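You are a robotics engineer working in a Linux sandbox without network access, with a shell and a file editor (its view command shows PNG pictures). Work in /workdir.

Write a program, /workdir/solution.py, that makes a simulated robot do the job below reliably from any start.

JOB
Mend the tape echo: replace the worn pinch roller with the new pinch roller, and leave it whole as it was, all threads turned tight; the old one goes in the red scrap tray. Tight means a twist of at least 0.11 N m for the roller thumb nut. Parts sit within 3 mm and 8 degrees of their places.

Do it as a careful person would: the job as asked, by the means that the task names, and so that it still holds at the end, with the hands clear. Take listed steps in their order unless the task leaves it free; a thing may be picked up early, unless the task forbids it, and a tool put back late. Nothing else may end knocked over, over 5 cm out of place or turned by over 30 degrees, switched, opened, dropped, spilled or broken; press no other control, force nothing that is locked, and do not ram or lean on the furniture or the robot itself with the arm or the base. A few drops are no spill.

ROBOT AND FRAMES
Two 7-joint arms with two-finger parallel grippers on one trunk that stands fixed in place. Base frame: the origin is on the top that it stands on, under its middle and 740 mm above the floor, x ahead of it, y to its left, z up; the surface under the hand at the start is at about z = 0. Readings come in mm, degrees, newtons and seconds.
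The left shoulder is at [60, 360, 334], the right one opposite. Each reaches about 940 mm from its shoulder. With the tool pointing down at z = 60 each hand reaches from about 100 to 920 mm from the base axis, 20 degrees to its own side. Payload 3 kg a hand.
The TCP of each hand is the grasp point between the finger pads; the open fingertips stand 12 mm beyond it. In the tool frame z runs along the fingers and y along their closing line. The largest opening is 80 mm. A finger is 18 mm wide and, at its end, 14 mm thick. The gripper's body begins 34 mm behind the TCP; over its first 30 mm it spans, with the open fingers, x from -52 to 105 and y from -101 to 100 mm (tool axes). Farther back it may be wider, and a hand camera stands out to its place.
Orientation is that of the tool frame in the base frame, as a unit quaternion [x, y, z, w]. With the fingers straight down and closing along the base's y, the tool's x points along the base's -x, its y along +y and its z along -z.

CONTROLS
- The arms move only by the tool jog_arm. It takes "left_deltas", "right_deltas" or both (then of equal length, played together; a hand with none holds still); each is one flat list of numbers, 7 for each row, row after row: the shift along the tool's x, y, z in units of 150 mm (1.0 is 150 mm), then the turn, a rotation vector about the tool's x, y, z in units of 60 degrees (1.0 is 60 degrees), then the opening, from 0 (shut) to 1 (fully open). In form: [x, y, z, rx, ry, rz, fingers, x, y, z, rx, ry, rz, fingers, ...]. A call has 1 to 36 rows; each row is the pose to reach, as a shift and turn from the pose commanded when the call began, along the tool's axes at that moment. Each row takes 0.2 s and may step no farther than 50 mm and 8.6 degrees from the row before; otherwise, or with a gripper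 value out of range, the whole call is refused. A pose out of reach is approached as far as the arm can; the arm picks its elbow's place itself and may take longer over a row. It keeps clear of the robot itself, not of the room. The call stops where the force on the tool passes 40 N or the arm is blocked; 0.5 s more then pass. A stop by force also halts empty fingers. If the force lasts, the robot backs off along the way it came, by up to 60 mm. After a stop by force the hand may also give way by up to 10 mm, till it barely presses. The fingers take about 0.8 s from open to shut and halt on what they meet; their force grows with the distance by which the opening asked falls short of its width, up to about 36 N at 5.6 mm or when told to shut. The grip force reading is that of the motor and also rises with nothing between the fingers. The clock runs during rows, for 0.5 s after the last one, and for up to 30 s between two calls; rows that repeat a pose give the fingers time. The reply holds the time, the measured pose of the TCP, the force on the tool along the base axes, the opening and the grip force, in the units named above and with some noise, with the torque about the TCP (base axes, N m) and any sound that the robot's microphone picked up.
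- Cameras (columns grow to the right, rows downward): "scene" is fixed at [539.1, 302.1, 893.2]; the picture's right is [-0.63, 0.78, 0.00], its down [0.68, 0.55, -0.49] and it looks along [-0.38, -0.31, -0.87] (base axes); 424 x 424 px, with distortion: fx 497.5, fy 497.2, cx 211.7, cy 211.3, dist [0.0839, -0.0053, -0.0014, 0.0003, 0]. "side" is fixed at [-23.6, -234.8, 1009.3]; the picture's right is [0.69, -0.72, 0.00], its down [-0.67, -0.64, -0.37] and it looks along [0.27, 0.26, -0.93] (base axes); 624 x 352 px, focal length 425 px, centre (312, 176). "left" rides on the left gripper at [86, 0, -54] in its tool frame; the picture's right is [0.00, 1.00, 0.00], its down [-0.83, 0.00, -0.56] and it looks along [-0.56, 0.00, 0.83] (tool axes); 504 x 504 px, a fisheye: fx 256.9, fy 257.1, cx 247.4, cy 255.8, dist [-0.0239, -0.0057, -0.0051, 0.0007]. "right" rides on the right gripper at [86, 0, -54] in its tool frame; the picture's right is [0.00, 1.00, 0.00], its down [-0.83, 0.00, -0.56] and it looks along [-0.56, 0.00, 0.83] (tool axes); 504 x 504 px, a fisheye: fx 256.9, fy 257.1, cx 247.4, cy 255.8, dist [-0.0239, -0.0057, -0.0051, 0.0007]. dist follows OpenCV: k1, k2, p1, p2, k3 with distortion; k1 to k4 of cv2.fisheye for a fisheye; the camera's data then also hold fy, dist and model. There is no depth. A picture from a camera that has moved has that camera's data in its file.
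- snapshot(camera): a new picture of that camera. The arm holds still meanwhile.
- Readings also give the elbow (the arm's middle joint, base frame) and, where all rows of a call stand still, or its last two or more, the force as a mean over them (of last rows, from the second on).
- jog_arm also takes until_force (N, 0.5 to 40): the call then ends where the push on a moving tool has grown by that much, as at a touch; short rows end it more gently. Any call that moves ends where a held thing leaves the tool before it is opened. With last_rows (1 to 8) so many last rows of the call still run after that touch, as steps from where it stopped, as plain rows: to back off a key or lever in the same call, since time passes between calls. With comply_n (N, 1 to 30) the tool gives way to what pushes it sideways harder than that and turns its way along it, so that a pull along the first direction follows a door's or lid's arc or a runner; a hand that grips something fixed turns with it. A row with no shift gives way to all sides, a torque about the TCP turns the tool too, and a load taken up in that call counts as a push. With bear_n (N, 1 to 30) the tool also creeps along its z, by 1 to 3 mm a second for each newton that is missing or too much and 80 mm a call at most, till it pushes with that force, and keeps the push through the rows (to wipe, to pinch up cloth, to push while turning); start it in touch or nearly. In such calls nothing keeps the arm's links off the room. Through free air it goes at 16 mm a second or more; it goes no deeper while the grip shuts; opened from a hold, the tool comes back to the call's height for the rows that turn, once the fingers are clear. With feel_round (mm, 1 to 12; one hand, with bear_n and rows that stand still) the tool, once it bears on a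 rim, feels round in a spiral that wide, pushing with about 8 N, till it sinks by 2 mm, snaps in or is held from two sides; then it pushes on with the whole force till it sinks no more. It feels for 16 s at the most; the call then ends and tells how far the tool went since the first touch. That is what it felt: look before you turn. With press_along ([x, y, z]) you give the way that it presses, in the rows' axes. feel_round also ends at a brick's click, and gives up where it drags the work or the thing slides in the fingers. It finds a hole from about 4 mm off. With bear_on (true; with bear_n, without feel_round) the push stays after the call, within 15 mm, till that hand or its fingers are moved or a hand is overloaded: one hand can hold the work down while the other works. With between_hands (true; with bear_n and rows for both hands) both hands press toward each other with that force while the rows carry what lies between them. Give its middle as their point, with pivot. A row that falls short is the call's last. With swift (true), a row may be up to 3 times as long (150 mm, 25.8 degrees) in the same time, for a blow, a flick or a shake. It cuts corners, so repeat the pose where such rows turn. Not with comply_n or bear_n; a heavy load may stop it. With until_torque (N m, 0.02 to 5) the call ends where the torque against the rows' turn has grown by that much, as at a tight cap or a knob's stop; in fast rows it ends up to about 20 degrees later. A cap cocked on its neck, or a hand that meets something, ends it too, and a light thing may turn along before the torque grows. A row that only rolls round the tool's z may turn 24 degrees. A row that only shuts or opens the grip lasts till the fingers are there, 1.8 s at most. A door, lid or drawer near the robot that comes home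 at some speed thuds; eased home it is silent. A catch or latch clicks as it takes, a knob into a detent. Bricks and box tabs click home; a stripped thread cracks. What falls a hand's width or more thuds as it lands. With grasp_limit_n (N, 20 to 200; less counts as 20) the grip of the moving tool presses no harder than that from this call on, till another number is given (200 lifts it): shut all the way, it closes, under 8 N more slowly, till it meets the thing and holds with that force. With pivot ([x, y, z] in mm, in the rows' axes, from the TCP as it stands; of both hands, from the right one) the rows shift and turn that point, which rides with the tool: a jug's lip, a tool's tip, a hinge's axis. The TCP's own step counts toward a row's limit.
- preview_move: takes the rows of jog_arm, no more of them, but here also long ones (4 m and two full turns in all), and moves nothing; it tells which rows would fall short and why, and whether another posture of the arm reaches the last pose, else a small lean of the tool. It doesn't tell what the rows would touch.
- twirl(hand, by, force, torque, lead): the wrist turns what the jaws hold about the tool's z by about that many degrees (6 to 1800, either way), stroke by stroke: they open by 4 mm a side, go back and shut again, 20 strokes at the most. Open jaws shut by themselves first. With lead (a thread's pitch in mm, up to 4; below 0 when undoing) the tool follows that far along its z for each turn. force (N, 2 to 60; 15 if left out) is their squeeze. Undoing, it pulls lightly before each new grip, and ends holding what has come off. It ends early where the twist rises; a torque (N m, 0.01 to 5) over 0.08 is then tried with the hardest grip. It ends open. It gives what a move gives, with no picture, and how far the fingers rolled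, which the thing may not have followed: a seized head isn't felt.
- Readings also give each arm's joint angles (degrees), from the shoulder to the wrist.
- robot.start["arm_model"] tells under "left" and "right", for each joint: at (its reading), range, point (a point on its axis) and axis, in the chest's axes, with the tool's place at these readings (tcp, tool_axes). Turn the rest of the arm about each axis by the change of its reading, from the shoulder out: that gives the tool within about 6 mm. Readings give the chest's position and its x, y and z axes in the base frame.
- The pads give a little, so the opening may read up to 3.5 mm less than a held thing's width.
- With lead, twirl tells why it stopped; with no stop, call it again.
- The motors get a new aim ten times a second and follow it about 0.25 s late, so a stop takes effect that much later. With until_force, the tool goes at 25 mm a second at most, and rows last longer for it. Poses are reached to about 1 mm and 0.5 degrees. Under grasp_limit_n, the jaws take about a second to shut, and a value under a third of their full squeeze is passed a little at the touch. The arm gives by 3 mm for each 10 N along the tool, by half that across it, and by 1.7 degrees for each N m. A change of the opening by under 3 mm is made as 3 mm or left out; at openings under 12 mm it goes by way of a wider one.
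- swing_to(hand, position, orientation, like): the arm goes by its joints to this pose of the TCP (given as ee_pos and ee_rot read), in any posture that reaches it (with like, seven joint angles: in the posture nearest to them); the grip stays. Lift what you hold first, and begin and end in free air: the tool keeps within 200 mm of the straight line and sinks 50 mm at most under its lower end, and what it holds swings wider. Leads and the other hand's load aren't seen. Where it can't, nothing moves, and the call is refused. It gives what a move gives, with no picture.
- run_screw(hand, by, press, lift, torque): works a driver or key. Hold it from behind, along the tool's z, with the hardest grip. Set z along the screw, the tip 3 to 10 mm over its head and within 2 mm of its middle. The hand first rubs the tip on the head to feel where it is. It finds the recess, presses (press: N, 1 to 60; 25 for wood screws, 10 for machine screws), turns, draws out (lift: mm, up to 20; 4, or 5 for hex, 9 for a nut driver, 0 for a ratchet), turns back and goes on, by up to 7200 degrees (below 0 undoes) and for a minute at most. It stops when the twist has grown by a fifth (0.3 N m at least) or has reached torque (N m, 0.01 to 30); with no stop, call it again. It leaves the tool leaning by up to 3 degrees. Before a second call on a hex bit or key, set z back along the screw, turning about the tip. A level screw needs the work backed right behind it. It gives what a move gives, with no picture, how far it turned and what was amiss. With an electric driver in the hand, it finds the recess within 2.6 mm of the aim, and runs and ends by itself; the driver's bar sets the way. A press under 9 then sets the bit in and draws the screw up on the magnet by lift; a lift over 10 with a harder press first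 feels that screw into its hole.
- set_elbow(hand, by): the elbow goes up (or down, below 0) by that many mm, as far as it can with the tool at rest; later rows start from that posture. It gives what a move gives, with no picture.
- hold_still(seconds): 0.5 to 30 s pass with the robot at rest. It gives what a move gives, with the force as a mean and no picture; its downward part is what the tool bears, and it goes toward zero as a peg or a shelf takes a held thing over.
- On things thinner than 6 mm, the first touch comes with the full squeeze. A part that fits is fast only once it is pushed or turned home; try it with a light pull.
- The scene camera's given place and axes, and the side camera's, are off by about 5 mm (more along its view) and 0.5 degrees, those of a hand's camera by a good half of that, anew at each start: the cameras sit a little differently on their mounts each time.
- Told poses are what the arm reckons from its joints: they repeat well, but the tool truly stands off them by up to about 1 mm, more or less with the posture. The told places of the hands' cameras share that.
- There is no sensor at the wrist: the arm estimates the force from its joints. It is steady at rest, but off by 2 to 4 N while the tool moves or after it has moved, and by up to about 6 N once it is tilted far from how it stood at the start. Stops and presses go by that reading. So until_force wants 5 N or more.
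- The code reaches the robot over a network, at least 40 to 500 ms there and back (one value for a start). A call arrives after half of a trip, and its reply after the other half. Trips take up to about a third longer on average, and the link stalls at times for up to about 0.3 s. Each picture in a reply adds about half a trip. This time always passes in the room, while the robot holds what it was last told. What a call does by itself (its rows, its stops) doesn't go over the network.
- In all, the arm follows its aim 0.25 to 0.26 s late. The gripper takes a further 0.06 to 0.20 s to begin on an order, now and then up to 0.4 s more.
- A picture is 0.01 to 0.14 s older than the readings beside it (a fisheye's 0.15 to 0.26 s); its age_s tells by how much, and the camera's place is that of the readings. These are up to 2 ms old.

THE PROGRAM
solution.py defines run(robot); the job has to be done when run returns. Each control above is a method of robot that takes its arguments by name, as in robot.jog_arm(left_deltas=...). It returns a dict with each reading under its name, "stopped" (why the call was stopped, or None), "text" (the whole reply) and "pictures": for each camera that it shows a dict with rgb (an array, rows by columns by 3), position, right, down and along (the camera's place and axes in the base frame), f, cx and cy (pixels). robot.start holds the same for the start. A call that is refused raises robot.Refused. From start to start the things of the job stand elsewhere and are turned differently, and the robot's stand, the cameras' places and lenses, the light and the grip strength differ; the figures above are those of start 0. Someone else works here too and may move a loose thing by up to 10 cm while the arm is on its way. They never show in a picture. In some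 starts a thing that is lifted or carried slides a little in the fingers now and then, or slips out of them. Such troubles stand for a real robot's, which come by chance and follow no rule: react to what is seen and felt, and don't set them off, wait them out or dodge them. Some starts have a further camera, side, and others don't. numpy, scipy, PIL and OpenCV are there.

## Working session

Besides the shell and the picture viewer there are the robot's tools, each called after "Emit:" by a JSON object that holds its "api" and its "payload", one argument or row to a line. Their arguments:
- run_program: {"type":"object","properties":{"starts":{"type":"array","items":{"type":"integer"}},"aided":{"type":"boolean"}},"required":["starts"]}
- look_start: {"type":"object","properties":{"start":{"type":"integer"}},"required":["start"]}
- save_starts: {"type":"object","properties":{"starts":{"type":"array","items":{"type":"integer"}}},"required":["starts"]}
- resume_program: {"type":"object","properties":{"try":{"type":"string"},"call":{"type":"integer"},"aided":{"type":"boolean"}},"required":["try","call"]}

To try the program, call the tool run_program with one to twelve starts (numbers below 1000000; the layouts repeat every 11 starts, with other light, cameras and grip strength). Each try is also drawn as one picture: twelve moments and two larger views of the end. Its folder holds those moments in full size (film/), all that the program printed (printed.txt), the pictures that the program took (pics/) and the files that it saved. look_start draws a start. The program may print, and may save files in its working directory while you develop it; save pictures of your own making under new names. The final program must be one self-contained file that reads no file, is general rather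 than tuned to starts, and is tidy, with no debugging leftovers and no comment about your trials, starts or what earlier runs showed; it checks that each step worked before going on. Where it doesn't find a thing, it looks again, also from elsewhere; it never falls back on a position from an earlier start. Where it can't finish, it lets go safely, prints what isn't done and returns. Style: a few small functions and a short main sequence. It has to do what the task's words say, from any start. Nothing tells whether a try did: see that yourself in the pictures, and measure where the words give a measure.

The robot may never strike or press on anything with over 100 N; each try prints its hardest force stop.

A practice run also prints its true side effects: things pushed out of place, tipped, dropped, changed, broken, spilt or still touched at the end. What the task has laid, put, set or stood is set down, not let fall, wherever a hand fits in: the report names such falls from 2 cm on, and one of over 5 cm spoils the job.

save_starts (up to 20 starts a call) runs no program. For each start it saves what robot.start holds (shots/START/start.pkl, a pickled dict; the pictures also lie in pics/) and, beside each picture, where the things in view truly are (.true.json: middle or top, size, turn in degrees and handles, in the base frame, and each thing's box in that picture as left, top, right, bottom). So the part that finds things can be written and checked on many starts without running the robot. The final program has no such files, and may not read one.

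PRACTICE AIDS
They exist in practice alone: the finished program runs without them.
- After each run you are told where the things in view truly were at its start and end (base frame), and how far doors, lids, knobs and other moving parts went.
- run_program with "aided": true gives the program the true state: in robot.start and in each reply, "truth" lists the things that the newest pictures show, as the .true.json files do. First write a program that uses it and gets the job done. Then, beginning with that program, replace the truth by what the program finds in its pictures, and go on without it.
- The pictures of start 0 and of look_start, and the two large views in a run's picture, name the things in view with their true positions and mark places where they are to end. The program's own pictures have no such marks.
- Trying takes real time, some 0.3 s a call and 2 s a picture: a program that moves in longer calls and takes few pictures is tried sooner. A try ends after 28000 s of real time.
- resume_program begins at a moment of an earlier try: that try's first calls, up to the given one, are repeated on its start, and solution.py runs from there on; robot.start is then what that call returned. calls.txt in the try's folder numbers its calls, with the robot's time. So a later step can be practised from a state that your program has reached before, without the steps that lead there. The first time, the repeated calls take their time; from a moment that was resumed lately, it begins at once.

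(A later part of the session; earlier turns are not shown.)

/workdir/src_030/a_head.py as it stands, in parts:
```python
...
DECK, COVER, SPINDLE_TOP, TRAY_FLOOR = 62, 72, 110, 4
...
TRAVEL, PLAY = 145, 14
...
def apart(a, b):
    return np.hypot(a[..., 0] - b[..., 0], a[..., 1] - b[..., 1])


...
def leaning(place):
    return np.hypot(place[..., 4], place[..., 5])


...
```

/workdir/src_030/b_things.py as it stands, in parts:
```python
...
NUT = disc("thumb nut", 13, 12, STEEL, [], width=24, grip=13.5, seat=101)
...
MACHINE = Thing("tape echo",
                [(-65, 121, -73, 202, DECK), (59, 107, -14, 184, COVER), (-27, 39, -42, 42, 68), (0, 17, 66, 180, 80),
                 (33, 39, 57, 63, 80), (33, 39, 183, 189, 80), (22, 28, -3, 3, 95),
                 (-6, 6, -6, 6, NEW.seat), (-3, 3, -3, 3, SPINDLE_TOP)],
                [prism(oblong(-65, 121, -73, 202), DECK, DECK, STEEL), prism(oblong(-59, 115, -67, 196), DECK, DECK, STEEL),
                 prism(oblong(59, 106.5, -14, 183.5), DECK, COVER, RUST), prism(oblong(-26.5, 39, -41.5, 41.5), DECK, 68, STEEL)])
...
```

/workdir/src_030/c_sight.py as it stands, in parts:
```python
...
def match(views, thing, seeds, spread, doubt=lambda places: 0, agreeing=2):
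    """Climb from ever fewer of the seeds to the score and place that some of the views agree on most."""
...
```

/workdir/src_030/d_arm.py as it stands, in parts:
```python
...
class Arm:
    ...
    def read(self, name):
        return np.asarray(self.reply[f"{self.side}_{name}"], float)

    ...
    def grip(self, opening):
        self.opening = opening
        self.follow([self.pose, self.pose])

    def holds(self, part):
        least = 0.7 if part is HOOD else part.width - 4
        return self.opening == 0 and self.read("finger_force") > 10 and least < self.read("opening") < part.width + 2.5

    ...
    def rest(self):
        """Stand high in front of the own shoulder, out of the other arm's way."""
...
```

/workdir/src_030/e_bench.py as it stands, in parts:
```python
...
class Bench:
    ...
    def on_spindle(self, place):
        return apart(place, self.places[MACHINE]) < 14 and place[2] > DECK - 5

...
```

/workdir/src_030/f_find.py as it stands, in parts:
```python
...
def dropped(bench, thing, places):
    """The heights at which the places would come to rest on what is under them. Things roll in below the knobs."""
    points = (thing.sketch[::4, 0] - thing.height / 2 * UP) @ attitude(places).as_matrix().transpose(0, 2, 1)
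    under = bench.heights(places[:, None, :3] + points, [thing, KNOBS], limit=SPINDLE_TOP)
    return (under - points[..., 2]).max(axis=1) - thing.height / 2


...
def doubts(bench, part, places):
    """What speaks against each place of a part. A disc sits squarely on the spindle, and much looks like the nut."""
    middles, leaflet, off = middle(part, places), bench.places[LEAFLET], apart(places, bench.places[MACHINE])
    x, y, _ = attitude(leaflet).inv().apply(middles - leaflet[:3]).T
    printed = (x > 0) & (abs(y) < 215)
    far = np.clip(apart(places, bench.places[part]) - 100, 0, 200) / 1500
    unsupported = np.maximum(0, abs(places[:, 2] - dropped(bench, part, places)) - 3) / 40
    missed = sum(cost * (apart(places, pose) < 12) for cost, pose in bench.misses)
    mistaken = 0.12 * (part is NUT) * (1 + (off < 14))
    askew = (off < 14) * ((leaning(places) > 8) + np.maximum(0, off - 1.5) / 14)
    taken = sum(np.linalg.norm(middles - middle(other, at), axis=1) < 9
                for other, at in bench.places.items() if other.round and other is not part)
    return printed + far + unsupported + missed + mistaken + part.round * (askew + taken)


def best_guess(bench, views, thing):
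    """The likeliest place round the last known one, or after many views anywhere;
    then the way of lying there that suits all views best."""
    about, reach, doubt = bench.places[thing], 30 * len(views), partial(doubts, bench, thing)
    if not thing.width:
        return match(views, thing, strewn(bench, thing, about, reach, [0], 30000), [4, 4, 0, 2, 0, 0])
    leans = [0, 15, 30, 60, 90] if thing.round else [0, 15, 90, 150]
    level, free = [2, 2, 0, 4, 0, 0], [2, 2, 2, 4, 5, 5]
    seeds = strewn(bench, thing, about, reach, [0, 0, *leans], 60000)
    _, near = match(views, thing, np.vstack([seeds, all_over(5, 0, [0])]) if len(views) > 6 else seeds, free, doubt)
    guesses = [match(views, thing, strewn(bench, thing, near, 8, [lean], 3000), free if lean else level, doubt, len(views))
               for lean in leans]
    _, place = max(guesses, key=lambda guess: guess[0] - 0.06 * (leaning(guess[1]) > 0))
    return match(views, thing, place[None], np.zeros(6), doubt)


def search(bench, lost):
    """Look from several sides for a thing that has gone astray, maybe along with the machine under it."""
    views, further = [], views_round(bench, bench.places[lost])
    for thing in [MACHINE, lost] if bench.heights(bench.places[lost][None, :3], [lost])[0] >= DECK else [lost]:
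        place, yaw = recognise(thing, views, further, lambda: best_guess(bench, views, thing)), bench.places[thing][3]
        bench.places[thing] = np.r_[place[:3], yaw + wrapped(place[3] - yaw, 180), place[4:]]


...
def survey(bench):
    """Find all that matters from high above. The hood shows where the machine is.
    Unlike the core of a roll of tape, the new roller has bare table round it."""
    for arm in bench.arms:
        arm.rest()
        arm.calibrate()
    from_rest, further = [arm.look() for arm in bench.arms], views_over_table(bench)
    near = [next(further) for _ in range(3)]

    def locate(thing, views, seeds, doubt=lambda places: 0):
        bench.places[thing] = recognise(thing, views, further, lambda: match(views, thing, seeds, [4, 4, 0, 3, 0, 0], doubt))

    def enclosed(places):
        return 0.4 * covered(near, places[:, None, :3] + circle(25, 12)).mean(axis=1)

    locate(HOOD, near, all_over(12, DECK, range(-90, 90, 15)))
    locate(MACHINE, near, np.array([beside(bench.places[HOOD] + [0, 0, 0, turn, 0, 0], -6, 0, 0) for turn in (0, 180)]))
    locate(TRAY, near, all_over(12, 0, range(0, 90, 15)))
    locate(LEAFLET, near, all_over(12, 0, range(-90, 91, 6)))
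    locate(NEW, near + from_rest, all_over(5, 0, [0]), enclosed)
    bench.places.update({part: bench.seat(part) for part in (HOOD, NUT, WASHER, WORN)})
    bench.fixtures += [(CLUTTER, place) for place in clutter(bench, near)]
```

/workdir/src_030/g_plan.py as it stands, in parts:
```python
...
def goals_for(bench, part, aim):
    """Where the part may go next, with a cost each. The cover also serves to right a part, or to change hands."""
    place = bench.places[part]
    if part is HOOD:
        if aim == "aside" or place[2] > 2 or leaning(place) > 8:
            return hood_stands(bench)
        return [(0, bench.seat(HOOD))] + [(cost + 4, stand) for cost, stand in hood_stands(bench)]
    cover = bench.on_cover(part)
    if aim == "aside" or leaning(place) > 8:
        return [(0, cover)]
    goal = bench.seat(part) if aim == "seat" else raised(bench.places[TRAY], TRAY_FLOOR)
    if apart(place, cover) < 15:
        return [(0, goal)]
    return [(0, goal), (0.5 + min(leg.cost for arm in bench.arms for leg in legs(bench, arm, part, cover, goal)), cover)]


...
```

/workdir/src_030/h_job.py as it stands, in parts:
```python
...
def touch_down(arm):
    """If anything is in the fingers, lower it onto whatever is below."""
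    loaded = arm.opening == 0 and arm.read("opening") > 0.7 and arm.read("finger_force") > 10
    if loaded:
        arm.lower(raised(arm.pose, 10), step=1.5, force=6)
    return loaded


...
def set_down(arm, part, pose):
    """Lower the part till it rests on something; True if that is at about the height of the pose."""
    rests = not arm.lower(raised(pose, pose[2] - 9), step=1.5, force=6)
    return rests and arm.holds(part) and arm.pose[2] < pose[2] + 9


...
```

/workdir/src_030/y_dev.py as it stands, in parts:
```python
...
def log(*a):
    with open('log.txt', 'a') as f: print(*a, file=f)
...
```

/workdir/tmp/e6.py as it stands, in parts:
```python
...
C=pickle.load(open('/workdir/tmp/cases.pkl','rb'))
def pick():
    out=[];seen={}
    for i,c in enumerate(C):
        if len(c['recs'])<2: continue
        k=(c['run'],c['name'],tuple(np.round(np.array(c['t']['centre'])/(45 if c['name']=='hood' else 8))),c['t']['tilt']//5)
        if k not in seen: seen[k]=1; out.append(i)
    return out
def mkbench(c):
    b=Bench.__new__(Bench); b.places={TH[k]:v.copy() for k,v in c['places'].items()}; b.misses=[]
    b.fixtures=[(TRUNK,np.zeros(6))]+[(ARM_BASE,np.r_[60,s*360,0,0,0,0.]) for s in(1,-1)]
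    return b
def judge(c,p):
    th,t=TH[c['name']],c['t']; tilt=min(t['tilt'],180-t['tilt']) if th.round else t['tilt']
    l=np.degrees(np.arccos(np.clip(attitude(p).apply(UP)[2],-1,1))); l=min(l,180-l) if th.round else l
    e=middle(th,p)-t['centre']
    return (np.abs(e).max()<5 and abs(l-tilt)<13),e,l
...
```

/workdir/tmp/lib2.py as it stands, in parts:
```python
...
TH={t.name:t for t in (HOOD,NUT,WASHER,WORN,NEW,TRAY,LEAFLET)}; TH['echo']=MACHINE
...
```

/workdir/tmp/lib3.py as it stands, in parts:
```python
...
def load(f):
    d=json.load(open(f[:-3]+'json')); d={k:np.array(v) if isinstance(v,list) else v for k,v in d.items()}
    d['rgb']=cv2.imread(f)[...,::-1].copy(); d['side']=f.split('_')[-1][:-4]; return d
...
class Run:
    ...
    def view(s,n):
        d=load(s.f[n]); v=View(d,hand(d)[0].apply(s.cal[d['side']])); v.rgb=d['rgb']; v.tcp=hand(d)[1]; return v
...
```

```bash
cd /workdir; cat > tmp/stops2.py <<'E'
import glob,re,sys
from collections import defaultdict
out=defaultdict(list)
for f in sorted(sum((glob.glob('/workdir/runs/%s/log.txt'%a) for a in sys.argv[1:]),[])):
    part=None; cur=None; L=open(f).read().split('\n'); tz=None; take=None
    for i,l in enumerate(L):
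        m=re.match(r'\s+LEG (\w+ ?\w*?) (aside|tray|seat)',l)
        if m: part=m[1]; cur=None
        if 'take>grip' in l:
            take=float(re.search(r'\} \[\s*\S+\s+\S+\s+(\S+?)\s*\]',l)[1])
        if 'slide_on' in l and 'jog_a' in l:
            z=float(re.search(r'\} \[\s*\S+\s+\S+\s+(\S+?)\s*\]',l)[1])
            if cur is None: cur=[f.split('/')[-2][:3]+'/'+f.split('start')[-1].split('/')[0], 'take %.1f'%take]; out[part].append(cur)
            t=''
            for l2 in L[i+1:i+5]:
                if not l2.startswith('      T'): break
                if 'T '+part in l2: t='(%s)'%re.search(r'tilt (\d+) \[(\S+),',l2).expand(r'\2 t\1')
            cur.append(('P' if 'feel_round' in l else 'e' if 'bear_n' in l else '')+'%.1f'%z+t+('!' if 'passed its' in l else ''))
for p,v in out.items():
    print(p,len(v))
    for c in v: print('   ',' '.join(c))
E
python tmp/stops2.py '030*' '02[2-8]*' '019*'
```

```text
new roller 27
    019/100 take 14.1 122.9(109.0 t0) 122.8 P90.2(76.0 t0) e90.2
    019/102 take 86.1 90.0(76.0 t0) 89.9
    019/103 take 85.8 122.0(108.0 t0) 113.9(100.0 t0) P89.7(76.0 t0) e89.7(76.0 t0)
    019/105 take 14.0 89.8(76.0 t0) 89.8
    019/96 take 14.2 91.0(76.0 t0) 91.0
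    022/106 take 85.9 90.1(76.0 t0) 90.1
    022/107 take 14.6 89.9(76.0 t1)!
    022/109 take 86.1 90.0(76.0 t0) 90.0(76.0 t1)
    022/110 take 13.8 89.9(76.0 t0) 89.9
    022/111 take 14.5 90.5(76.0 t0) 90.4
    022/112 take 14.2 116.2(102.0 t0) 115.2(101.0 t1) P90.0(76.0 t0) e90.3(76.0 t0)
    022/113 take 84.5 122.0(110.0 t0) 122.0 P88.2(76.0 t0) e88.2
    022/114 take 14.1 89.6(76.0 t0) 89.5
    022/115 take 85.7 121.5(108.0 t1) 121.5(108.0 t1) P89.3(76.0 t0) e89.3
    024/124 take 14.3 90.0(76.0 t0) 90.0
    030/121 take 13.9 122.8(108.0 t0) 122.7 P90.7(76.0 t0) e90.7
    030/122 take 14.2 102.1(88.0 t0) 89.8(76.0 t0) 89.8
    030/124 take 85.8 123.3(110.0 t1) 123.3 P89.5(76.0 t0) e89.5
    030/129 take 13.4 103.4(90.0 t0) 96.3(83.0 t0) 89.5(76.0 t0)
    030/131 take 85.9 121.9(108.0 t1) 121.6 P90.0(76.0 t0) e90.0
    030/133 take 13.6 121.5(108.0 t1) 89.7(76.0 t1) 89.6(76.0 t1)
    030/134 take 14.1 105.0(91.0 t0) 90.0(76.0 t1) 90.1(76.0 t0)
    030/136 take 85.6 105.8(92.0 t0) 90.0(76.0 t1) 89.9(76.0 t0)
    030/137 take 14.5 102.2(88.0 t0) 90.3(76.0 t0) 90.3(76.0 t0)
    030/138 take 13.7 102.4(89.0 t0) 89.6(76.0 t0) 89.5
    030/139 take 86.3 113.4(99.0 t0) 104.8(91.0 t0) P90.1(76.0 t0) e90.4
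    030/140 take 13.7 105.7(92.0 t0) 89.7(76.0 t0) 89.3
washer 27
    019/100 take 85.5 122.1(108.0 t0) 113.1(100.0 t0)
    019/102 take 86.2 106.1(92.0 t0) 106.1(92.0 t0)
    019/103 take 85.4 105.1(92.0 t0) 105.1(92.0 t0)
    019/105 take 85.1 107.9(92.0 t0) 107.9
    019/96 take 86.1 114.3(100.0 t0) 114.0 P106.7(92.0 t0)! e106.5
    022/106 take 86.5 106.8(92.0 t0) 106.8
    022/107 take 86.4 113.7(99.0 t2)!
    022/109 take 81.5 105.5(92.0 t0) 105.6
    022/110 take 86.3 106.5(92.0 t0) 106.5(92.0 t0)
    022/111 take 86.0 106.6(92.0 t180)!
    022/112 take 86.3 122.1(108.0 t0) 113.9(99.0 t1)
    022/113 take 81.9 106.2(92.0 t0) 106.2(92.0 t0)
    022/114 take 86.0 106.2(92.0 t0) 106.1(92.0 t0)
    022/115 take 86.3 122.9(109.0 t0) 122.7(108.0 t0) P106.1(92.0 t0) e106.1
    024/124 take 85.7 113.1(100.0 t0) 105.9(92.0 t0)
    030/121 take 86.4 122.6(108.0 t0) 114.5(100.0 t0) P106.4(92.0 t0)! e106.3
    030/122 take 85.4 105.6(92.0 t0) 105.6
    030/124 take 86.0 122.5(109.0 t0) 121.9(108.0 t1) P106.2(92.0 t1) e106.1(92.0 t1)
    030/129 take 86.5 106.2(92.0 t0)!
    030/131 take 86.2 106.3(92.0 t0) 106.3 106.3
    030/133 take 86.0 107.0(92.0 t0) 107.0
    030/134 take 86.2 121.8(108.0 t0) 106.0(92.0 t0)
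    030/136 take 85.9 106.1(92.0 t0) 106.1 106.1
    030/137 take 85.9 122.4(108.0 t0) 122.4(108.0 t0) P105.7(92.0 t0) e105.6
    030/138 take 85.8 121.8(108.0 t1) 105.8(92.0 t0)
    030/139 take 86.3 106.2(92.0 t1) 106.1(92.0 t0) 106.1
    030/140 take 86.4 106.1(92.0 t0) 106.2(92.0 t0)
thumb nut 33
    019/100 take 85.7 120.4(107.0 t0) 120.4
    019/102 take 85.6 120.5(107.0 t0) 120.5
    019/103 take 85.1 120.0(107.0 t0) 120.0
    019/105 take 85.2 120.0(107.0 t0) 120.0
    019/96 take 85.6 120.5(107.0 t0) 120.5
    022/106 take 81.2 113.1(99.0 t171)
    022/106 take 84.9 119.9(107.0 t0) 119.9
    022/107 take 85.7 120.7(107.0 t0) 120.6
    022/109 take 85.4 114.0(101.0 t180) 114.0(101.0 t180)
    022/109 take 85.6 120.7(107.0 t0) 120.6
    022/110 take 85.3 113.7(101.0 t180) 113.5(101.0 t180)
    022/111 take 85.3 113.8(101.0 t180) 113.8(101.0 t179)
    022/111 take 85.9 120.5(107.0 t0) 120.5
    022/112 take 85.4 122.4(109.0 t0) 120.4(107.0 t0)
    022/113 take 85.8 120.7(107.0 t0) 120.7
    022/114 take 85.6 120.6(107.0 t0) 120.6
    022/115 take 85.1 119.9(107.0 t0) 119.9
    024/124 take 85.4 120.2(107.0 t0) 120.2
    028/124 take 85.5 122.6(110.0 t1) 122.5(109.0 t1) P120.1(107.0 t0) e120.1
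    030/121 take 85.9 121.1(107.0 t0) 121.1 P121.1 e121.1
    030/122 take 85.3 120.1(107.0 t0) 120.1 P120.0(107.0 t0) e120.0
    030/124 take 85.7 120.7(107.0 t0) 120.7 P120.6(107.0 t1) e120.6(107.0 t0)
    030/129 take 85.9 120.9(107.0 t0) 120.9 P120.9 e120.9
    030/131 take 85.7 120.8(107.0 t0) 120.8 P120.8 e120.8
    030/133 take 85.6 122.6(107.0 t0) 122.5 P122.5 e122.5
    030/133 take 85.3 120.3(107.0 t0) 120.3 P120.3 e120.3
    030/134 take 112.9 115.8(110.0 t0) 115.9(110.0 t0)
    030/136 take 85.6 120.7(107.0 t0) 120.7 P119.0! e118.8(107.0 t0)
    030/137 take 85.8 122.4(107.0 t0) 122.4 P122.3(107.0 t0) e122.7
    030/137 take 85.3 120.1(107.0 t0) 120.1 P120.1 e120.1
    030/138 take 85.1 120.4(107.0 t0) 120.4 P120.3 e120.3
    030/139 take 85.7 120.9(107.0 t0) 120.9(107.0 t0) P120.9 e120.9
    030/140 take 85.9 120.7(107.0 t0) 120.6 P120.6(107.0 t0) e120.6
```

```bash
cd /workdir; diff src_023/h_job.py src/h_job.py; sed -n '/^18[89] /,/^19[6] /p' runs/030_start133/log.txt | cut -c1-260
```

```text
15c15
<         arm.lower(raised(arm.pose, 10), step=2.5, force=6)
---
>         arm.lower(raised(arm.pose, 10), step=1.5, force=6)
64c64
<     rests = not arm.lower(raised(pose, pose[2] - 9), step=2.5, force=6)
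---
>     rests = not arm.lower(raised(pose, pose[2] - 9), step=1.5, force=6)
69c69
<     """Lower the part onto the spindle; if it stops on the tip or the shoulder, feel for the bore."""
---
>     """Lower the part onto the spindle; if it stops short of its seat, feel for the bore."""
71,73c71,73
<     if arm.holds(part) and arm.pose[2] > pose[2] + 7.8:
<         arm.press(8, feel_round=4)
<     return arm.holds(part) and arm.pose[2] < pose[2] + 8 and apart(arm.pose, pose) < 7
---
>     if arm.holds(part) and arm.pose[2] > pose[2] + 3:
>         arm.press(6, feel_round=4)
>     return arm.holds(part) and arm.pose[2] < pose[2] + 7 and apart(arm.pose, pose) < 7
188 snap left put>aimed>find>find ('find', 'tape echo', array([241.8, -45.2,   0. ,  15.4,   0. ,   0. ]), array([241.8, -45.2,   0. ,  15.4,   0. ,   0. ]))
      T thumb nut [242.0, -45.0, 128.0] yaw -75.0 tilt 0 [122.0, 134.0]
      M tape echo 1 views 845 score 0.61 [242.4 -45.4   0.   15.4   0.    0. ] err [-0.3  0.1  0.  -0.6] tilt 0 0.2s
189 t543 deliver>put>travel jog_a l {'left_deltas': 1} [241.8 -45.2 137.3] y-164.3 p-0.1 op 23.2 g 38.9 F [-0.2, 0.1, 1.3] q [ 17   6  48 148  -9  29 -92]  
190 t544 deliver>put>travel jog_a l {'left_deltas': 2} [242.7 -45.9 137.8] y-163.7 p0.0 op 23.4 g 39.0 F [-0.2, 0.8, 1.7] q [ 17   6  48 148  -8  28 -92]  
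      T thumb nut [243.0, -46.0, 128.0] yaw -74.0 tilt 0 [122.0, 134.0]
191 t547 put>slide_on>set_down>lower jog_a l {'left_deltas': 22, 'until_force': 6} [243.  -45.2 122.6] y-163.7 p0.1 op 23.4 g 39.1 F [1.9, 1.4, 2.5] q [ 18   9  45 148 -14  26 -88]  stopped in row 12 (left hand): the force on the tool changed by as much as was
      T thumb nut [242.0, -45.0, 113.0] yaw -74.0 tilt 0 [107.0, 119.0]
192 t548 put>slide_on>set_down>lower jog_a l {'left_deltas': 12, 'until_force': 6} [243.  -45.3 122.5] y-164.1 p-0.1 op 23.4 g 38.8 F [1.2, 0.0, 2.8] q [ 18   9  45 148 -14  27 -88]  stopped in row 3 (left hand): the force on the tool changed by as much as was
193 t553 deliver>put>slide_on>press jog_a l {'left_deltas': 8, 'bear_n': 6, 'feel_round': 4} [243.  -45.2 122.5] y-164.1 p-0.1 op 23.4 g 39.1 F [0.7, 0.6, 2.1] q [ 18   9  45 148 -14  27 -88] {'the left tool went since the first touch': [0.0, 0.0, 0.0]} stoppe
194 t556 deliver>put>slide_on>press jog_a l {'left_deltas': 10, 'bear_n': 2, 'comply_n': 3} [243.  -45.2 122.5] y-164.1 p-0.1 op 23.4 g 39.4 F [0.3, -0.2, 1.4] q [ 18   9  45 148 -14  27 -88]  
195 t557 deliver>travel jog_a l {'left_deltas': 2} [242.9 -45.4 136.9] y-164.1 p-0.1 op 23.0 g 38.5 F [0.5, -1.1, 1.2] q [ 17   6  48 148  -9  28 -92]  
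      T thumb nut [243.0, -45.0, 125.0] yaw -74.0 tilt 0 [119.0, 131.0]
196 t559 deliver>travel jog_a l {'left_deltas': 6} [318.   -9.3  99.5] y-164.3 p-0.1 op 23.0 g 39.6 F [-1.2, 0.3, 0.6] q [ 14  14  38 146 -21  24 -94]  
```

```bash
cd /workdir; python - <<'E'
import re
def sub(f,a,b):
    s=open(f).read(); assert s.count(a)==1,(f,a); open(f,'w').write(s.replace(a,b))
sub('src/f_find.py','''    """What speaks against each place of a part. A disc sits squarely on the spindle, and much looks like the nut."""
''','''    """What speaks against each place of a part. A disc sits squarely on the spindle, though it may
    be caught part of the way down, and much looks like the nut."""
''')
sub('src/f_find.py','''    unsupported = np.maximum(0, abs(places[:, 2] - dropped(bench, part, places)) - 3) / 40
''','''    afloat, caught = places[:, 2] - dropped(bench, part, places), part.round & (off < 3) & (places[:, 2] < SPINDLE_TOP)
    unsupported = np.maximum(0, np.where(caught, -afloat, abs(afloat) - 3)) / 40
''')
sub('src/f_find.py','''    leans = [0, 15, 30, 60, 90] if thing.round else [0, 15, 90, 150]
    level, free = [2, 2, 0, 4, 0, 0], [2, 2, 2, 4, 5, 5]
''','''    leans, free = [0, 15, 30, 60, 90] if thing.round else [0, 15, 90, 150], [2, 2, 2, 4, 5, 5]
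''')
sub('src/f_find.py','''    guesses = [match(''','''    level = [2, 2, 2 * (thing.round and bench.on_spindle(near)), 4, 0, 0]
    guesses = [match(''')
sub('src/g_plan.py','''    """Where the part may go next, with a cost each. The cover also serves to right a part, or to change hands."""''',
'''    """Where the part may go next, with a cost each. The cover also serves to right a part, or to grip it afresh."""''')
sub('src/g_plan.py','''    if aim == "aside" or leaning(place) > 8:
        return [(0, cover)]''','''    if aim == "aside" or leaning(place) > 8 or aim == "seat" and bench.on_spindle(place):
        return [(0, cover)]''')
sub('src/h_job.py','''    """Lower the part onto the spindle; if it stops short of its seat, feel for the bore."""
    set_down(arm, part, pose)
    if arm.holds(part) and arm.pose[2] > pose[2] + 3:''','''    """Lower the part to its seat, or the nut to its thread 6 mm over that; if it stops short, feel for the bore."""
    set_down(arm, part, pose)
    if arm.holds(part) and arm.pose[2] > pose[2] + (7 if part is NUT else 3):''')
sub('src/h_job.py','''    for arm in bench.arms:
        if touch_down(arm):
            arm.grip(arm.read("opening") + PLAY)
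        arm.rest()
''','''    for arm in bench.arms:
        with suppress(bench.robot.Refused):
            if touch_down(arm):
                arm.grip(arm.read("opening") + PLAY)
            arm.rest()
''')
E
cat tmp/e6.py; ls tmp/*.pkl 2>/dev/null | head; ls tmp | head -80
```

```text
import sys; sys.path[:0]=['/workdir','/workdir/tmp']
from lib2 import *
for _f in ('e_bench','f_find'): exec(open(f'/workdir/src/{_f}.py').read())
TH["tape echo"]=MACHINE; DEBUG=int(os.environ.get("D",0))
C=pickle.load(open('/workdir/tmp/cases.pkl','rb'))
def pick():
    out=[];seen={}
    for i,c in enumerate(C):
        if len(c['recs'])<2: continue
        k=(c['run'],c['name'],tuple(np.round(np.array(c['t']['centre'])/(45 if c['name']=='hood' else 8))),c['t']['tilt']//5)
        if k not in seen: seen[k]=1; out.append(i)
    return out
def mkbench(c):
    b=Bench.__new__(Bench); b.places={TH[k]:v.copy() for k,v in c['places'].items()}; b.misses=[]
    b.fixtures=[(TRUNK,np.zeros(6))]+[(ARM_BASE,np.r_[60,s*360,0,0,0,0.]) for s in(1,-1)]
    return b
def judge(c,p):
    th,t=TH[c['name']],c['t']; tilt=min(t['tilt'],180-t['tilt']) if th.round else t['tilt']
    l=np.degrees(np.arccos(np.clip(attitude(p).apply(UP)[2],-1,1))); l=min(l,180-l) if th.round else l
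    e=middle(th,p)-t['centre']
    return (np.abs(e).max()<5 and abs(l-tilt)<13),e,l
def one(i):
    c=C[i]; th=TH[c['name']]; b=mkbench(c); V=[view(r) for r in c['recs']]; t0=time.process_time(); s=''
    for n in NS:
        if n>len(V): continue
        sc,p=best_guess(b,V[:n],th); ok,e,l=judge(c,p)
        s+=' | %d: %s %.2f l%3.0f e%3.0f'%(n,'ok' if ok else 'XX',sc,l,np.abs(e).max())
    return '%3d %s %-6s t%3d z%3.0f d%3.0f'%(i,c['run'][-2:],c['name'][:6],c['t']['tilt'],c['t']['centre'][2],apart(b.places[th],np.array(c['t']['centre'])))+s+' %.0fs'%(time.process_time()-t0)
if __name__=='__main__':
    NS=[int(x) for x in sys.argv[1].split(',')]
    ids=[int(x) for x in sys.argv[3:]] or [i for i in pick() if (C[i]['name']=='hood')==(sys.argv[2]=='hood') or sys.argv[2]=='all']
    from multiprocessing import Pool
    cv2.setNumThreads(1)
    with Pool(2) as P:
        for l in P.imap(one,ids): print(l,flush=True)
tmp/cal.pkl
tmp/cal_b.pkl
tmp/cal_c.pkl
tmp/cases.pkl
tmp/e3.pkl
tmp/e5.pkl
tmp/ev1.pkl
tmp/index.pkl
a.png
all_left.png
all_right.png
all_scene.png
all_side.png
b.png
b_things_old.py
base_disc.txt
c.png
c_sight_old.py
cal.pkl
cal1.py
cal2.py
cal3.py
cal_b.pkl
cal_c.pkl
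cand.py
cases.pkl
cases.py
costs.py
crop.py
drops.py
e10.py
e11.py
e12.py
e13.py
e14.py
e15.py
e16.py
e17.out
e17.py
e2.py
e3.pkl
e3.py
e4.py
e5.pkl
e5.py
e6.py
e6_base.txt
e6d.out
e7.py
e8.py
e9.py
ev.py
ev1.pkl
ev1.py
exp.py
fake.py
final_018.py
final_023.py
final_029.py
finds.py
hood3.txt
index.pkl
index.py
l2.py
lg.sh
lib1.py
lib2.py
lib3.py
log.txt
m1.py
m2.py
m3.py
m4.py
mem.py
ms.py
new_disc.txt
probe.py
probe_base.py
probe_tw.py
res124.py
s1.py
scores.py
seq.py
sight0.py
slide.py
stops.py
stops2.py
sv.py
```

```bash
cd /workdir; cat tmp/cases.py; cat tmp/lib2.py | head -60; cat tmp/index.py | head -40
```

```text
import sys; sys.path[:0]=['/workdir','/workdir/tmp']
import pickle,numpy as np,re
I=pickle.load(open('/workdir/tmp/index.pkl','rb'))
cases=[];cur=None
for r in I:
    n=r['note']
    if n and n[0]=='search' and len(n)>4 and any('views_round' in w for w in r['who']):
        key=(r['run'],n[1],tuple(np.round(n[2],2)))
        if cur is None or cur['key']!=key: cur=dict(key=key,run=r['run'],name=n[1],places=n[4],recs=[]); cases.append(cur)
        cur['recs'].append(r)
    else: cur=None
out=[];seen={}
for c in cases:
    T=[r['T'][c['name']] for r in c['recs'] if c['name'] in r['T']]
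    if not T or c['name']=='tape echo': continue
    c['t']=T[-1]; k=(c['run'],c['name'],tuple(np.round(np.array(T[-1]['centre'])/8)))
    seen[k]=seen.get(k,0)+1
    if seen[k]<=2: out.append(c)
pickle.dump(out,open('/workdir/tmp/cases.pkl','wb'))
from collections import Counter
print(len(cases),len(out),Counter((c['name'],len(c['recs'])) for c in out))
for i,c in enumerate(out):
    if c['name']=='hood' and c['t']['tilt']>3: print(i,c['run'],c['t'],[r['f'][-7:-4] for r in c['recs']])
import sys,os,pickle,time; sys.path[:0]=['/workdir','/workdir/tmp']
import viz
for _f in ('a_head','b_things','c_sight'): exec(open(f'/workdir/src/{_f}.py').read())
np.set_printoptions(precision=2,suppress=True,linewidth=220)
I=pickle.load(open('/workdir/tmp/index.pkl','rb'))
TH={t.name:t for t in (HOOD,NUT,WASHER,WORN,NEW,TRAY,LEAFLET)}; TH['echo']=MACHINE
def handframe(r): return Rotation.from_quat(r['last']['ee_rot'])
def getcal():
    f='/workdir/tmp/cal_c.pkl'
    cal=pickle.load(open(f,'rb')) if os.path.exists(f) else {}
    for r in I:
        k=r['run'],r['side']
        if k not in cal and r['last'] and r['last']['opening']>79:
            R=handframe(r); H=(R*Rotation.from_euler('y',180,degrees=True)).as_matrix()
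            p=viz.rec(r['f'])['pic']; tcp=np.array(r['last']['ee_pos'])
            q={**p,'position':(np.array(p['position'])-tcp)@H,**{k:np.array(p[k])@H for k in('right','down','along')}}
            s,b=match([View(q,np.zeros(3))],PADS,lattice(*[np.arange(-9,10,1.5)]*3,[0],[0],[0]),[1.5,1.5,1.5,0,0,0])
            cal[k]=(R.inv().apply(-H@b[:3]),s)
    pickle.dump(cal,open(f,'wb')); return cal
CAL=getcal()
def view(r):
    p=viz.rec(r['f'])['pic']; k=r['run'],r['side']
    if k not in CAL: k=[q for q in CAL if q[0][3:]==k[0][3:] and q[1]==k[1]][0]
    v=View(p,handframe(r).apply(CAL[k][0])); v.rgb=p['rgb']; return v
def draw(v,th,place,zoom=2,im=None,col=(255,0,0)):
    if im is None: im=cv2.resize(viz.gain(v.rgb,.55),None,fx=zoom,fy=zoom,interpolation=cv2.INTER_CUBIC)
    h,sk=th.height,th.sketch; R=attitude(place).as_matrix(); mid=place[:3]+[0,0,h/2]; loc=sk[:,:2]-[0,0,h/2]; eye=(v.eye-mid)@R
    seen=((eye-loc[:,0])*sk[:,3]).sum(1)>0; seen|=((eye-loc[:,0])*sk[:,4]).sum(1)>0
    px=(v.pixels(loc[seen]@R.T+mid)+.5)*zoom-.5
    for a,c in px: cv2.line(im,tuple((a*8).astype(int)),tuple((((a+c)/2)*8).astype(int)),col,1,cv2.LINE_AA,3)
    return im
def tplace(T,name):
    t=T[name]
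    if name=='tray': return np.array([*t['top'][:2],0,t['yaw'],0,0.])
    p=np.array([*t['centre'][:2],t['centre'][2]-TH[name].height/2 if t['tilt']>3 else t['foot_top_z'][0],t['yaw']+90,0,0.])
    if name=='echo': return beside(p,-22,-65,0)
    if name=='leaflet': return beside(p,-96,0,0)
    return p
def surveys():
    out={}
    for r in I:
        if r['who'] and 'survey' in r['who'][-1] and r['note'] is None and r['run'][:3]!='011': out.setdefault(r['run'],[]).append(r)
    return out
import sys; sys.path.insert(0,'/workdir')
import viz,glob,pickle,numpy as np,os
N={'green roller hood': 'hood', 'roller thumb nut': 'thumb nut', 'white roller washer': 'washer', 'worn pinch roller': 'worn roller', 'new pinch roller': 'new roller', 'red scrap tray inside': 'tray', 'tape echo': 'echo', 'tape echo leaflet': 'leaflet'}
old=pickle.load(open('/workdir/tmp/index.pkl','rb')) if os.path.exists('/workdir/tmp/index.pkl') else []
have={r['f'] for r in old}
for f in sorted(glob.glob('/workdir/runs/01[0-9]_*/p[0-9]*.pkl')+glob.glob('/workdir/runs/0[2-9][0-9]_*/p[0-9]*.pkl')):
    if f in have: continue
    d=pickle.load(open(f,'rb'))
    old.append(dict(f=f,run=f.split('/')[-2],who=d['who'],side=d['side'],note=d['note'],last=d['last'],T={N.get(t['name'],t['name']):t for t in d.get('truth') or []},pos=np.array(d['pic']['position'])))
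pickle.dump(old,open('/workdir/tmp/index.pkl','wb')); print(len(old))
```

```bash
cd /workdir; cp tmp/e6d.out tmp/e6d_030.out; python tmp/index.py; python tmp/cases.py | head -1 | cut -c1-600; cat > tmp/e18.py <<'E'
import sys; sys.argv=[sys.argv[0]]
exec(open('/workdir/tmp/e6.py').read().split("if __name__")[0])
NS=[3,4]
ids=[i for i,c in enumerate(C) if c['name']!='hood' and len(c['recs'])>2 and apart(np.array(c['t']['centre']),c['places']['tape echo'])<45 and c['t']['centre'][2]>60]
P=set(pick()); ids=[i for i in ids if i in P or c['run'][:3]=='030']
def one2(i):
    c=C[i]; th=TH[c['name']]; b=mkbench(c); V=[view(r) for r in c['recs']]; s=''
    for n in NS:
        if n>len(V): continue
        sc,p=best_guess(b,V[:n],th); ok,e,l=judge(c,p)
        s+=' | %d: %s %.2f l%3.0f e %s'%(n,'ok' if ok else 'XX',sc,l,np.round(e,1))
    return '%3d %s %-6s t%3d z%3.0f off%3.0f'%(i,c['run'],c['name'][:6],c['t']['tilt'],c['t']['centre'][2],apart(b.places[MACHINE],np.array(c['t']['centre'])))+s
from multiprocessing import Pool
cv2.setNumThreads(1); print(len(ids))
with Pool(2) as P:
    for l in P.imap(one2,ids): print(l,flush=True)
E
OMP_NUM_THREADS=1 timeout 560 python tmp/e18.py
```

```text
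4995
528 248 Counter({('hood', 4): 81, ('hood', 3): 36, ('thumb nut', 3): 26, ('washer', 3): 18, ('new roller', 3): 16, ('worn roller', 3): 9, ('washer', 1): 8, ('worn roller', 4): 8, ('thumb nut', 4): 7, ('hood', 5): 7, ('washer', 4): 7, ('hood', 2): 6, ('new roller', 4): 5, ('new roller', 2): 2, ('thumb nut', 2): 2, ('thumb nut', 1): 2, ('thumb nut', 6): 2, ('thumb nut', 5): 2, ('hood', 1): 1, ('hood', 6): 1, ('thumb nut', 7): 1, ('thumb nut', 10): 1})Traceback (most recent call last):
  File "/workdir/tmp/cases.py", line 23, in <module>
    if c['name']=='hood' and c['t']['tilt']>3: print(i,c['run'],c['t'],[r['f'][-7:-4] for r in c['recs']])
                                               ~~~~~^^^^^^^^^^^^^^^^^^^^^^^^^^^^^^^^^^^^^^^^^^^^^^^^^^^^^^
BrokenPipeError: [Errno 32] Broken pipe
Traceback (most recent call last):
  File "/workdir/tmp/e18.py", line 5, in <module>
    P=set(pick()); ids=[i for i in ids if i in P or c['run'][:3]=='030']
                                                    ^
NameError: name 'c' is not defined. Did you mean: 'C'?
```

```bash
cd /workdir; sed -i "s/or c\['run'\]\[:3\]=='030'/or C[i]['run'][:3]=='030'/" tmp/e18.py; OMP_NUM_THREADS=1 timeout 560 python tmp/e18.py
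```

```text
23
 42 016_start73 worn r t  0 z 84 off  2 | 3: ok 0.77 l  0 e [ 0.8  0.5 -0. ] | 4: ok 0.82 l  0 e [ 0.9  0.2 -0.2]
 58 016_start75 washer t  0 z 96 off  3 | 3: ok 1.01 l  0 e [-0.7 -1.2  0.1] | 4: ok 1.00 l  0 e [-0.5 -1.2  0.1]
 91 016_start77 thumb  t158 z 72 off 43 | 3: ok 0.60 l 20 e [ 0.   1.3 -1.3] | 4: ok 0.66 l 20 e [ 0.   1.6 -0.9]
 93 016_start78 worn r t  0 z 84 off  2 | 3: ok 0.74 l  0 e [ 1.6  1.  -1.4] | 4: ok 0.71 l  0 e [ 1.6  1.2 -2. ]
110 016_start80 thumb  t180 z 74 off 32 | 3: ok 0.88 l  0 e [-0.2 -0.2  0. ] | 4: ok 0.88 l  0 e [-0.1 -0.3  0. ]
134 017_start84 thumb  t159 z 72 off 44 | 3: ok 0.72 l 20 e [ 0.7 -0.  -2.1]
139 017_start84 washer t  0 z 72 off 42 | 3: ok 1.05 l  5 e [ 0.5  0.1 -1.7]
140 017_start84 washer t  0 z 72 off 36 | 3: ok 1.02 l  0 e [ 0.3 -0.5  0. ]
154 017_start91 worn r t  0 z 84 off  1 | 3: ok 0.92 l  0 e [ 0.7 -0.6  0. ]
175 022_start107 thumb  t151 z 73 off 43 | 3: ok 0.75 l 26 e [ 0.5 -0.1 -0.6]
177 022_start107 washer t  0 z 96 off  1 | 3: ok 1.06 l  0 e [ 0.9  0.1 -0. ]
181 022_start107 thumb  t 20 z 72 off 44 | 3: ok 0.75 l 20 e [ 0.7 -0.2 -0.2]
195 022_start109 washer t  0 z 72 off 40 | 3: ok 1.11 l  0 e [-0.7 -0.6  0. ]
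198 022_start110 worn r t  0 z 84 off  1 | 3: ok 0.83 l  0 e [ 0.   0.7 -0.2]
203 022_start111 thumb  t  0 z113 off  1 | 3: ok 0.77 l  0 e [ 0.1 -0.2 -1.2] | 4: ok 0.77 l  0 e [ 0.1 -0.3 -1.2]
216 022_start113 thumb  t 25 z 73 off 45 | 3: ok 0.74 l 24 e [-0.5 -0.3 -1.9]
226 022_start114 thumb  t 23 z 73 off 45 | 3: ok 0.80 l 23 e [ 0.7  0.5 -2.5]
229 022_start115 worn r t  0 z 84 off  2 | 3: ok 0.87 l  0 e [-1.   0.2 -0.7]
236 028_start124 thumb  t 90 z 80 off 40 | 3: XX 0.54 l 84 e [ -1.2 -31.8   1.6] | 4: XX 0.56 l 62 e [-12.3 -57.6   2.9]
237 028_start124 thumb  t 90 z 80 off 40 | 3: XX 0.60 l 68 e [ 22.3 -15.1  -0.9] | 4: XX 0.49 l 89 e [50.6 29.  -7.7]
239 030_start124 worn r t  0 z 84 off  1 | 3: ok 0.87 l  0 e [-1.2  0.1 -0.8]
244 030_start134 thumb  t  0 z113 off  1 | 3: ok 0.73 l  0 e [ 0.7 -0.2 -0.6] | 4: ok 0.72 l  0 e [ 0.6 -0.3 -1. ]
245 030_start134 thumb  t  0 z113 off  1 | 3: ok 0.80 l  0 e [ 0.4  0.1 -1. ] | 4: ok 0.78 l  0 e [ 0.4 -0.  -1.5]
```

```bash
cd /workdir; grep -n "SEARCH\|LEG\|M thumb nut [0-9]* views 1 \|T thumb" runs/028_start124/log.txt | cut -c1-220 | tail -42; python - <<'E'
import pickle
C=pickle.load(open('/workdir/tmp/cases.pkl','rb'))
for i in (236,237):
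    c=C[i]; print(c['t'],[r['f'][-8:] for r in c['recs']],c['places']['thumb nut'],[r['T'].get('thumb nut',{}).get('centre') for r in c['recs']])
E
```

```text
4:      T thumb nut [271.0, -122.0, 80.0] yaw -117.0 tilt 90 [68.0, 92.0]
10:   SEARCH thumb nut [ 236. -142.  101.    0.    0.    0.]
33:      M thumb nut 3 views 1 score 0.56 [ 272.  -149.3   73.1  -26.8   43.8   85.5] err [  1.  -27.3  -0.9   0. ] tilt 90  <<<< 0.1s
47:      M thumb nut 4 views 1 score 0.55 [ 271.7 -149.4   72.4   71.6   41.5   87.1] err [  0.7 -27.4  -1.6   0. ] tilt 90  <<<< 0.1s
58:      M thumb nut 5 views 1 score 0.62 [ 271.9 -150.6   75.   245.7   45.4   84.3] err [  0.9 -28.6   1.    0. ] tilt 90  <<<< 0.1s
62:   LEG thumb nut seat left cost 2.62 [ 271.9 -150.6   85.3  -24.   -45. ] [ 315.3 -170.3   88.9   16.    30. ] [ 315.3 -170.3   72.   -29.4    0.     0. ] 0.7s
71:      T thumb nut [257.0, -116.0, 81.0] yaw -22.0 tilt 90 [67.0, 95.0]
76:      T thumb nut [258.0, -111.0, 80.0] yaw -114.0 tilt 90 [68.0, 92.0]
78:      T thumb nut [258.0, -109.0, 80.0] yaw -41.0 tilt 90 [68.0, 92.0]
81:   SEARCH thumb nut [ 272.3 -144.8   75.    65.7   44.    79.7]
101:      M thumb nut 3 views 1 score 0.54 [ 237.3 -138.1  100.    57.5    0.     0. ] err [-20.7 -29.1  26.    0. ] tilt 90  <<<< 0.1s
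112:      M thumb nut 4 views 1 score 0.55 [ 257.6 -109.1   74.5  144.6   75.6  -48.1] err [-0.4 -0.1  0.5  0. ] tilt 90 0.1s
126:      M thumb nut 5 views 1 score 0.68 [ 257.3 -108.6   73.8   82.4  -77.8   44.8] err [-0.7  0.4 -0.2  0. ] tilt 90 0.1s
128:   LEG thumb nut seat right cost 1.53 [ 257.3 -108.6   83.3   60.   -30. ] [ 317.6 -164.3   88.9  172.    30. ] [ 317.6 -164.3   72.   -29.4    0.     0. ] 0.8s
137:   LEG thumb nut seat left cost 1.40 [ 248.8  -99.    82.1 -120.     0. ] [ 317.6 -164.3   89.1 -104.   -45. ] [ 317.6 -164.3   72.   -29.4    0.     0. ] 0.8s
147:   LEG thumb nut seat left cost 1.37 [ 256.4 -110.9   82.2 -120.    15. ] [ 317.6 -164.3   89.1 -104.   -45. ] [ 317.6 -164.3   72.   -29.4    0.     0. ] 0.8s
155:      T thumb nut [258.0, -109.0, 80.0] yaw 71.0 tilt 90 [68.0, 92.0]
157:      T thumb nut [258.0, -108.0, 80.0] yaw 43.0 tilt 90 [68.0, 92.0]
159:      T thumb nut [258.0, -109.0, 134.0] yaw -8.0 tilt 90 [121.0, 146.0]
161:      T thumb nut [320.0, -160.0, 104.0] yaw 76.0 tilt 30 [92.0, 115.0]
163:      T thumb nut [319.0, -160.0, 103.0] yaw 76.0 tilt 31 [92.0, 115.0]
165:      T thumb nut [320.0, -161.0, 103.0] yaw 76.0 tilt 31 [92.0, 115.0]
167:      T thumb nut [320.0, -161.0, 87.0] yaw 76.0 tilt 31 [75.0, 98.0]
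170:      T thumb nut [318.0, -166.0, 78.0] yaw 75.0 tilt 0 [72.0, 84.0]
176:   LEG thumb nut seat left cost 0.05 [ 317.3 -166.8   85.5 -112.     0. ] [ 237.9 -136.7  114.5 -112.     0. ] [ 237.9 -136.7  101.   -29.4    0.     0. ] 0.1s
185:      T thumb nut [319.0, -165.0, 78.0] yaw 66.0 tilt 1 [72.0, 84.0]
187:      T thumb nut [319.0, -165.0, 92.0] yaw 66.0 tilt 1 [86.0, 98.0]
189:      T thumb nut [241.0, -134.0, 130.0] yaw 67.0 tilt 1 [124.0, 136.0]
191:      T thumb nut [240.0, -133.0, 130.0] yaw 67.0 tilt 1 [124.0, 136.0]
194:      T thumb nut [241.0, -133.0, 130.0] yaw 67.0 tilt 1 [124.0, 136.0]
196:      T thumb nut [240.0, -133.0, 131.0] yaw 67.0 tilt 1 [125.0, 137.0]
198:      T thumb nut [240.0, -133.0, 116.0] yaw 67.0 tilt 1 [110.0, 122.0]
200:      T thumb nut [240.0, -132.0, 116.0] yaw 67.0 tilt 1 [109.0, 122.0]
202:      T thumb nut [239.0, -135.0, 113.0] yaw 68.0 tilt 0 [107.0, 119.0]
206:      T thumb nut [239.0, -135.0, 110.0] yaw 57.0 tilt 0 [104.0, 116.0]
210:      T thumb nut [239.0, -135.0, 107.0] yaw -123.0 tilt 0 [101.0, 113.0]
214:      T thumb nut [239.0, -135.0, 107.0] yaw 72.0 tilt 0 [101.0, 113.0]
218:      T thumb nut [239.0, -135.0, 107.0] yaw 70.0 tilt 0 [101.0, 113.0]
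227:   LEG hood seat left cost 0.13 [ 431.   80.   75. -208.    0.] [ 243.1 -138.4  137.  -208.2    0. ] [ 243.1 -138.4   62.   -29.2    0.     0. ] 4.7s
{'name': 'roller thumb nut', 'centre': [271.0, -122.0, 80.0], 'size': [24.0, 24.0, 12.0], 'yaw': -117.0, 'tilt': 90, 'foot_top_z': [68.0, 92.0]} ['p004.pkl', 'p009.pkl', 'p013.pkl', 'p020.pkl', 'p024.pkl'] [ 236. -142.  101.    0.    0.    0.] [[271.0, -122.0, 80.0], [271.0, -122.0, 80.0], [271.0, -122.0, 80.0], [271.0, -122.0, 80.0], [271.0, -122.0, 80.0]]
{'name': 'roller thumb nut', 'centre': [258.0, -109.0, 80.0], 'size': [24.0, 24.0, 12.0], 'yaw': -41.0, 'tilt': 90, 'foot_top_z': [68.0, 92.0]} ['p042.pkl', 'p046.pkl', 'p050.pkl', 'p054.pkl', 'p061.pkl'] [ 272.31717738 -144.83117062   75.02490649   65.71986713   43.97901706
   79.65297014] [[258.0, -109.0, 80.0], [258.0, -109.0, 80.0], [258.0, -109.0, 80.0], [258.0, -109.0, 80.0], [258.0, -109.0, 80.0]]
```

```bash
cd /workdir; cat tmp/res124.py; sed -n 1,36p runs/030_start134/log.txt | grep " M " | cut -c1-200; grep -m1 "^176 " runs/030_start134/log.txt | cut -c1-900
```

```text
def run(robot):
    robot = _Spy(robot); _RB.append(robot)
    bench = Bench(robot)
    P={MACHINE:[236.3,-141.2,0,-29,0,0],HOOD:[431,80,0,-29,0,0],TRAY:[278,184,0,-74,0,0],NEW:[237,-143,76,0,0,0],WASHER:[237,-143,92,0,0,0],WORN:[283,185,4,0,0,0],NUT:[236,-142,101,0,0,0]}
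    P[LEAFLET]=beside(np.array([599,-102,0,-6,0,0.]),-96,0,0)
    bench.places={k:np.array(v,float) for k,v in P.items()}
    bench.arms[0].camera_shift, bench.arms[1].camera_shift = np.array([-3.31,3.83,-0.69]), np.array([-4.42,2.79,3.82])
    bench.arms[0].opening = 38; bench.arms[1].resting = True
    try:
        search(bench, NUT)
        bring(bench, NUT, "seat"); bring(bench, HOOD, "seat")
    except Trouble as why: print(why)
    clear_hands(bench)
      M open finger pads 1 views 2197 score 1.25 [335.  384.2 625.1   0.    0.    0. ]  0.1s
      M open finger pads 1 views 2197 score 1.10 [ 343.1 -386.1  616.3    0.2    0.     0. ]  0.1s
      M hood 3 views 77220 score 1.06 [262.4  38.4  62.    6.1   0.    0. ] err [ 0.4 -0.6 -1.   0.1] tilt 0 11.6s
      M tape echo 3 views 2 score 0.62 [256.8  37.2   0.    6.2   0.    0. ] err [ 0.9 -0.9  0.   0.2] tilt 0 0.1s
      M tray 3 views 38610 score 0.83 [246.4 378.4   0.   -1.7   0.    0. ] err [ 0.4 -1.6 -0.7] 3.6s
      M leaflet 3 views 199485 score 1.00 [417.1  74.5   0.    0.7   0.    0. ] err [ 0.1 -0.8  0.  -0.3] tilt 0 6.2s
      M new roller 5 views 36960 score 0.75 [116.4   8.    0.   -0.1   0.    0. ] err [0.4 0.  0.  0. ] tilt 0 7.2s
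176 snap right deliver>search>search>views_round ('search', 'thumb nut', array([255.6,  37.9, 101. ,   6. ,   0. ,   0. ]), array([255. ,  38.4,   0. ,   6. ,   0. ,   0. ]), {'hood': array([ 279.7, -114.9,    0. ,    6.2,    0. ,    0. ]), 'tape echo': array([255. ,  38.4,   0. ,   6. ,   0. ,   0. ]), 'tray': array([245.3, 383.1,   0. ,  -1.1,   0. ,   0. ]), 'leaflet': array([417.1,  74.5,   0. ,   0.7,   0. ,   0. ]), 'new roller': array([254.9,  37.8,  76. ,   6.2,   0. ,   0. ]), 'thumb nut': array([255.6,  37.9, 101. ,   6. ,   0. ,   0. ]), 'washer': array([255.9,  38.8,  92. ,   5.9,   0. ,   0. ]), 'worn roller': array([245.8, 383.9,   4. ,  -6.6,   0. ,   0. ])})
```

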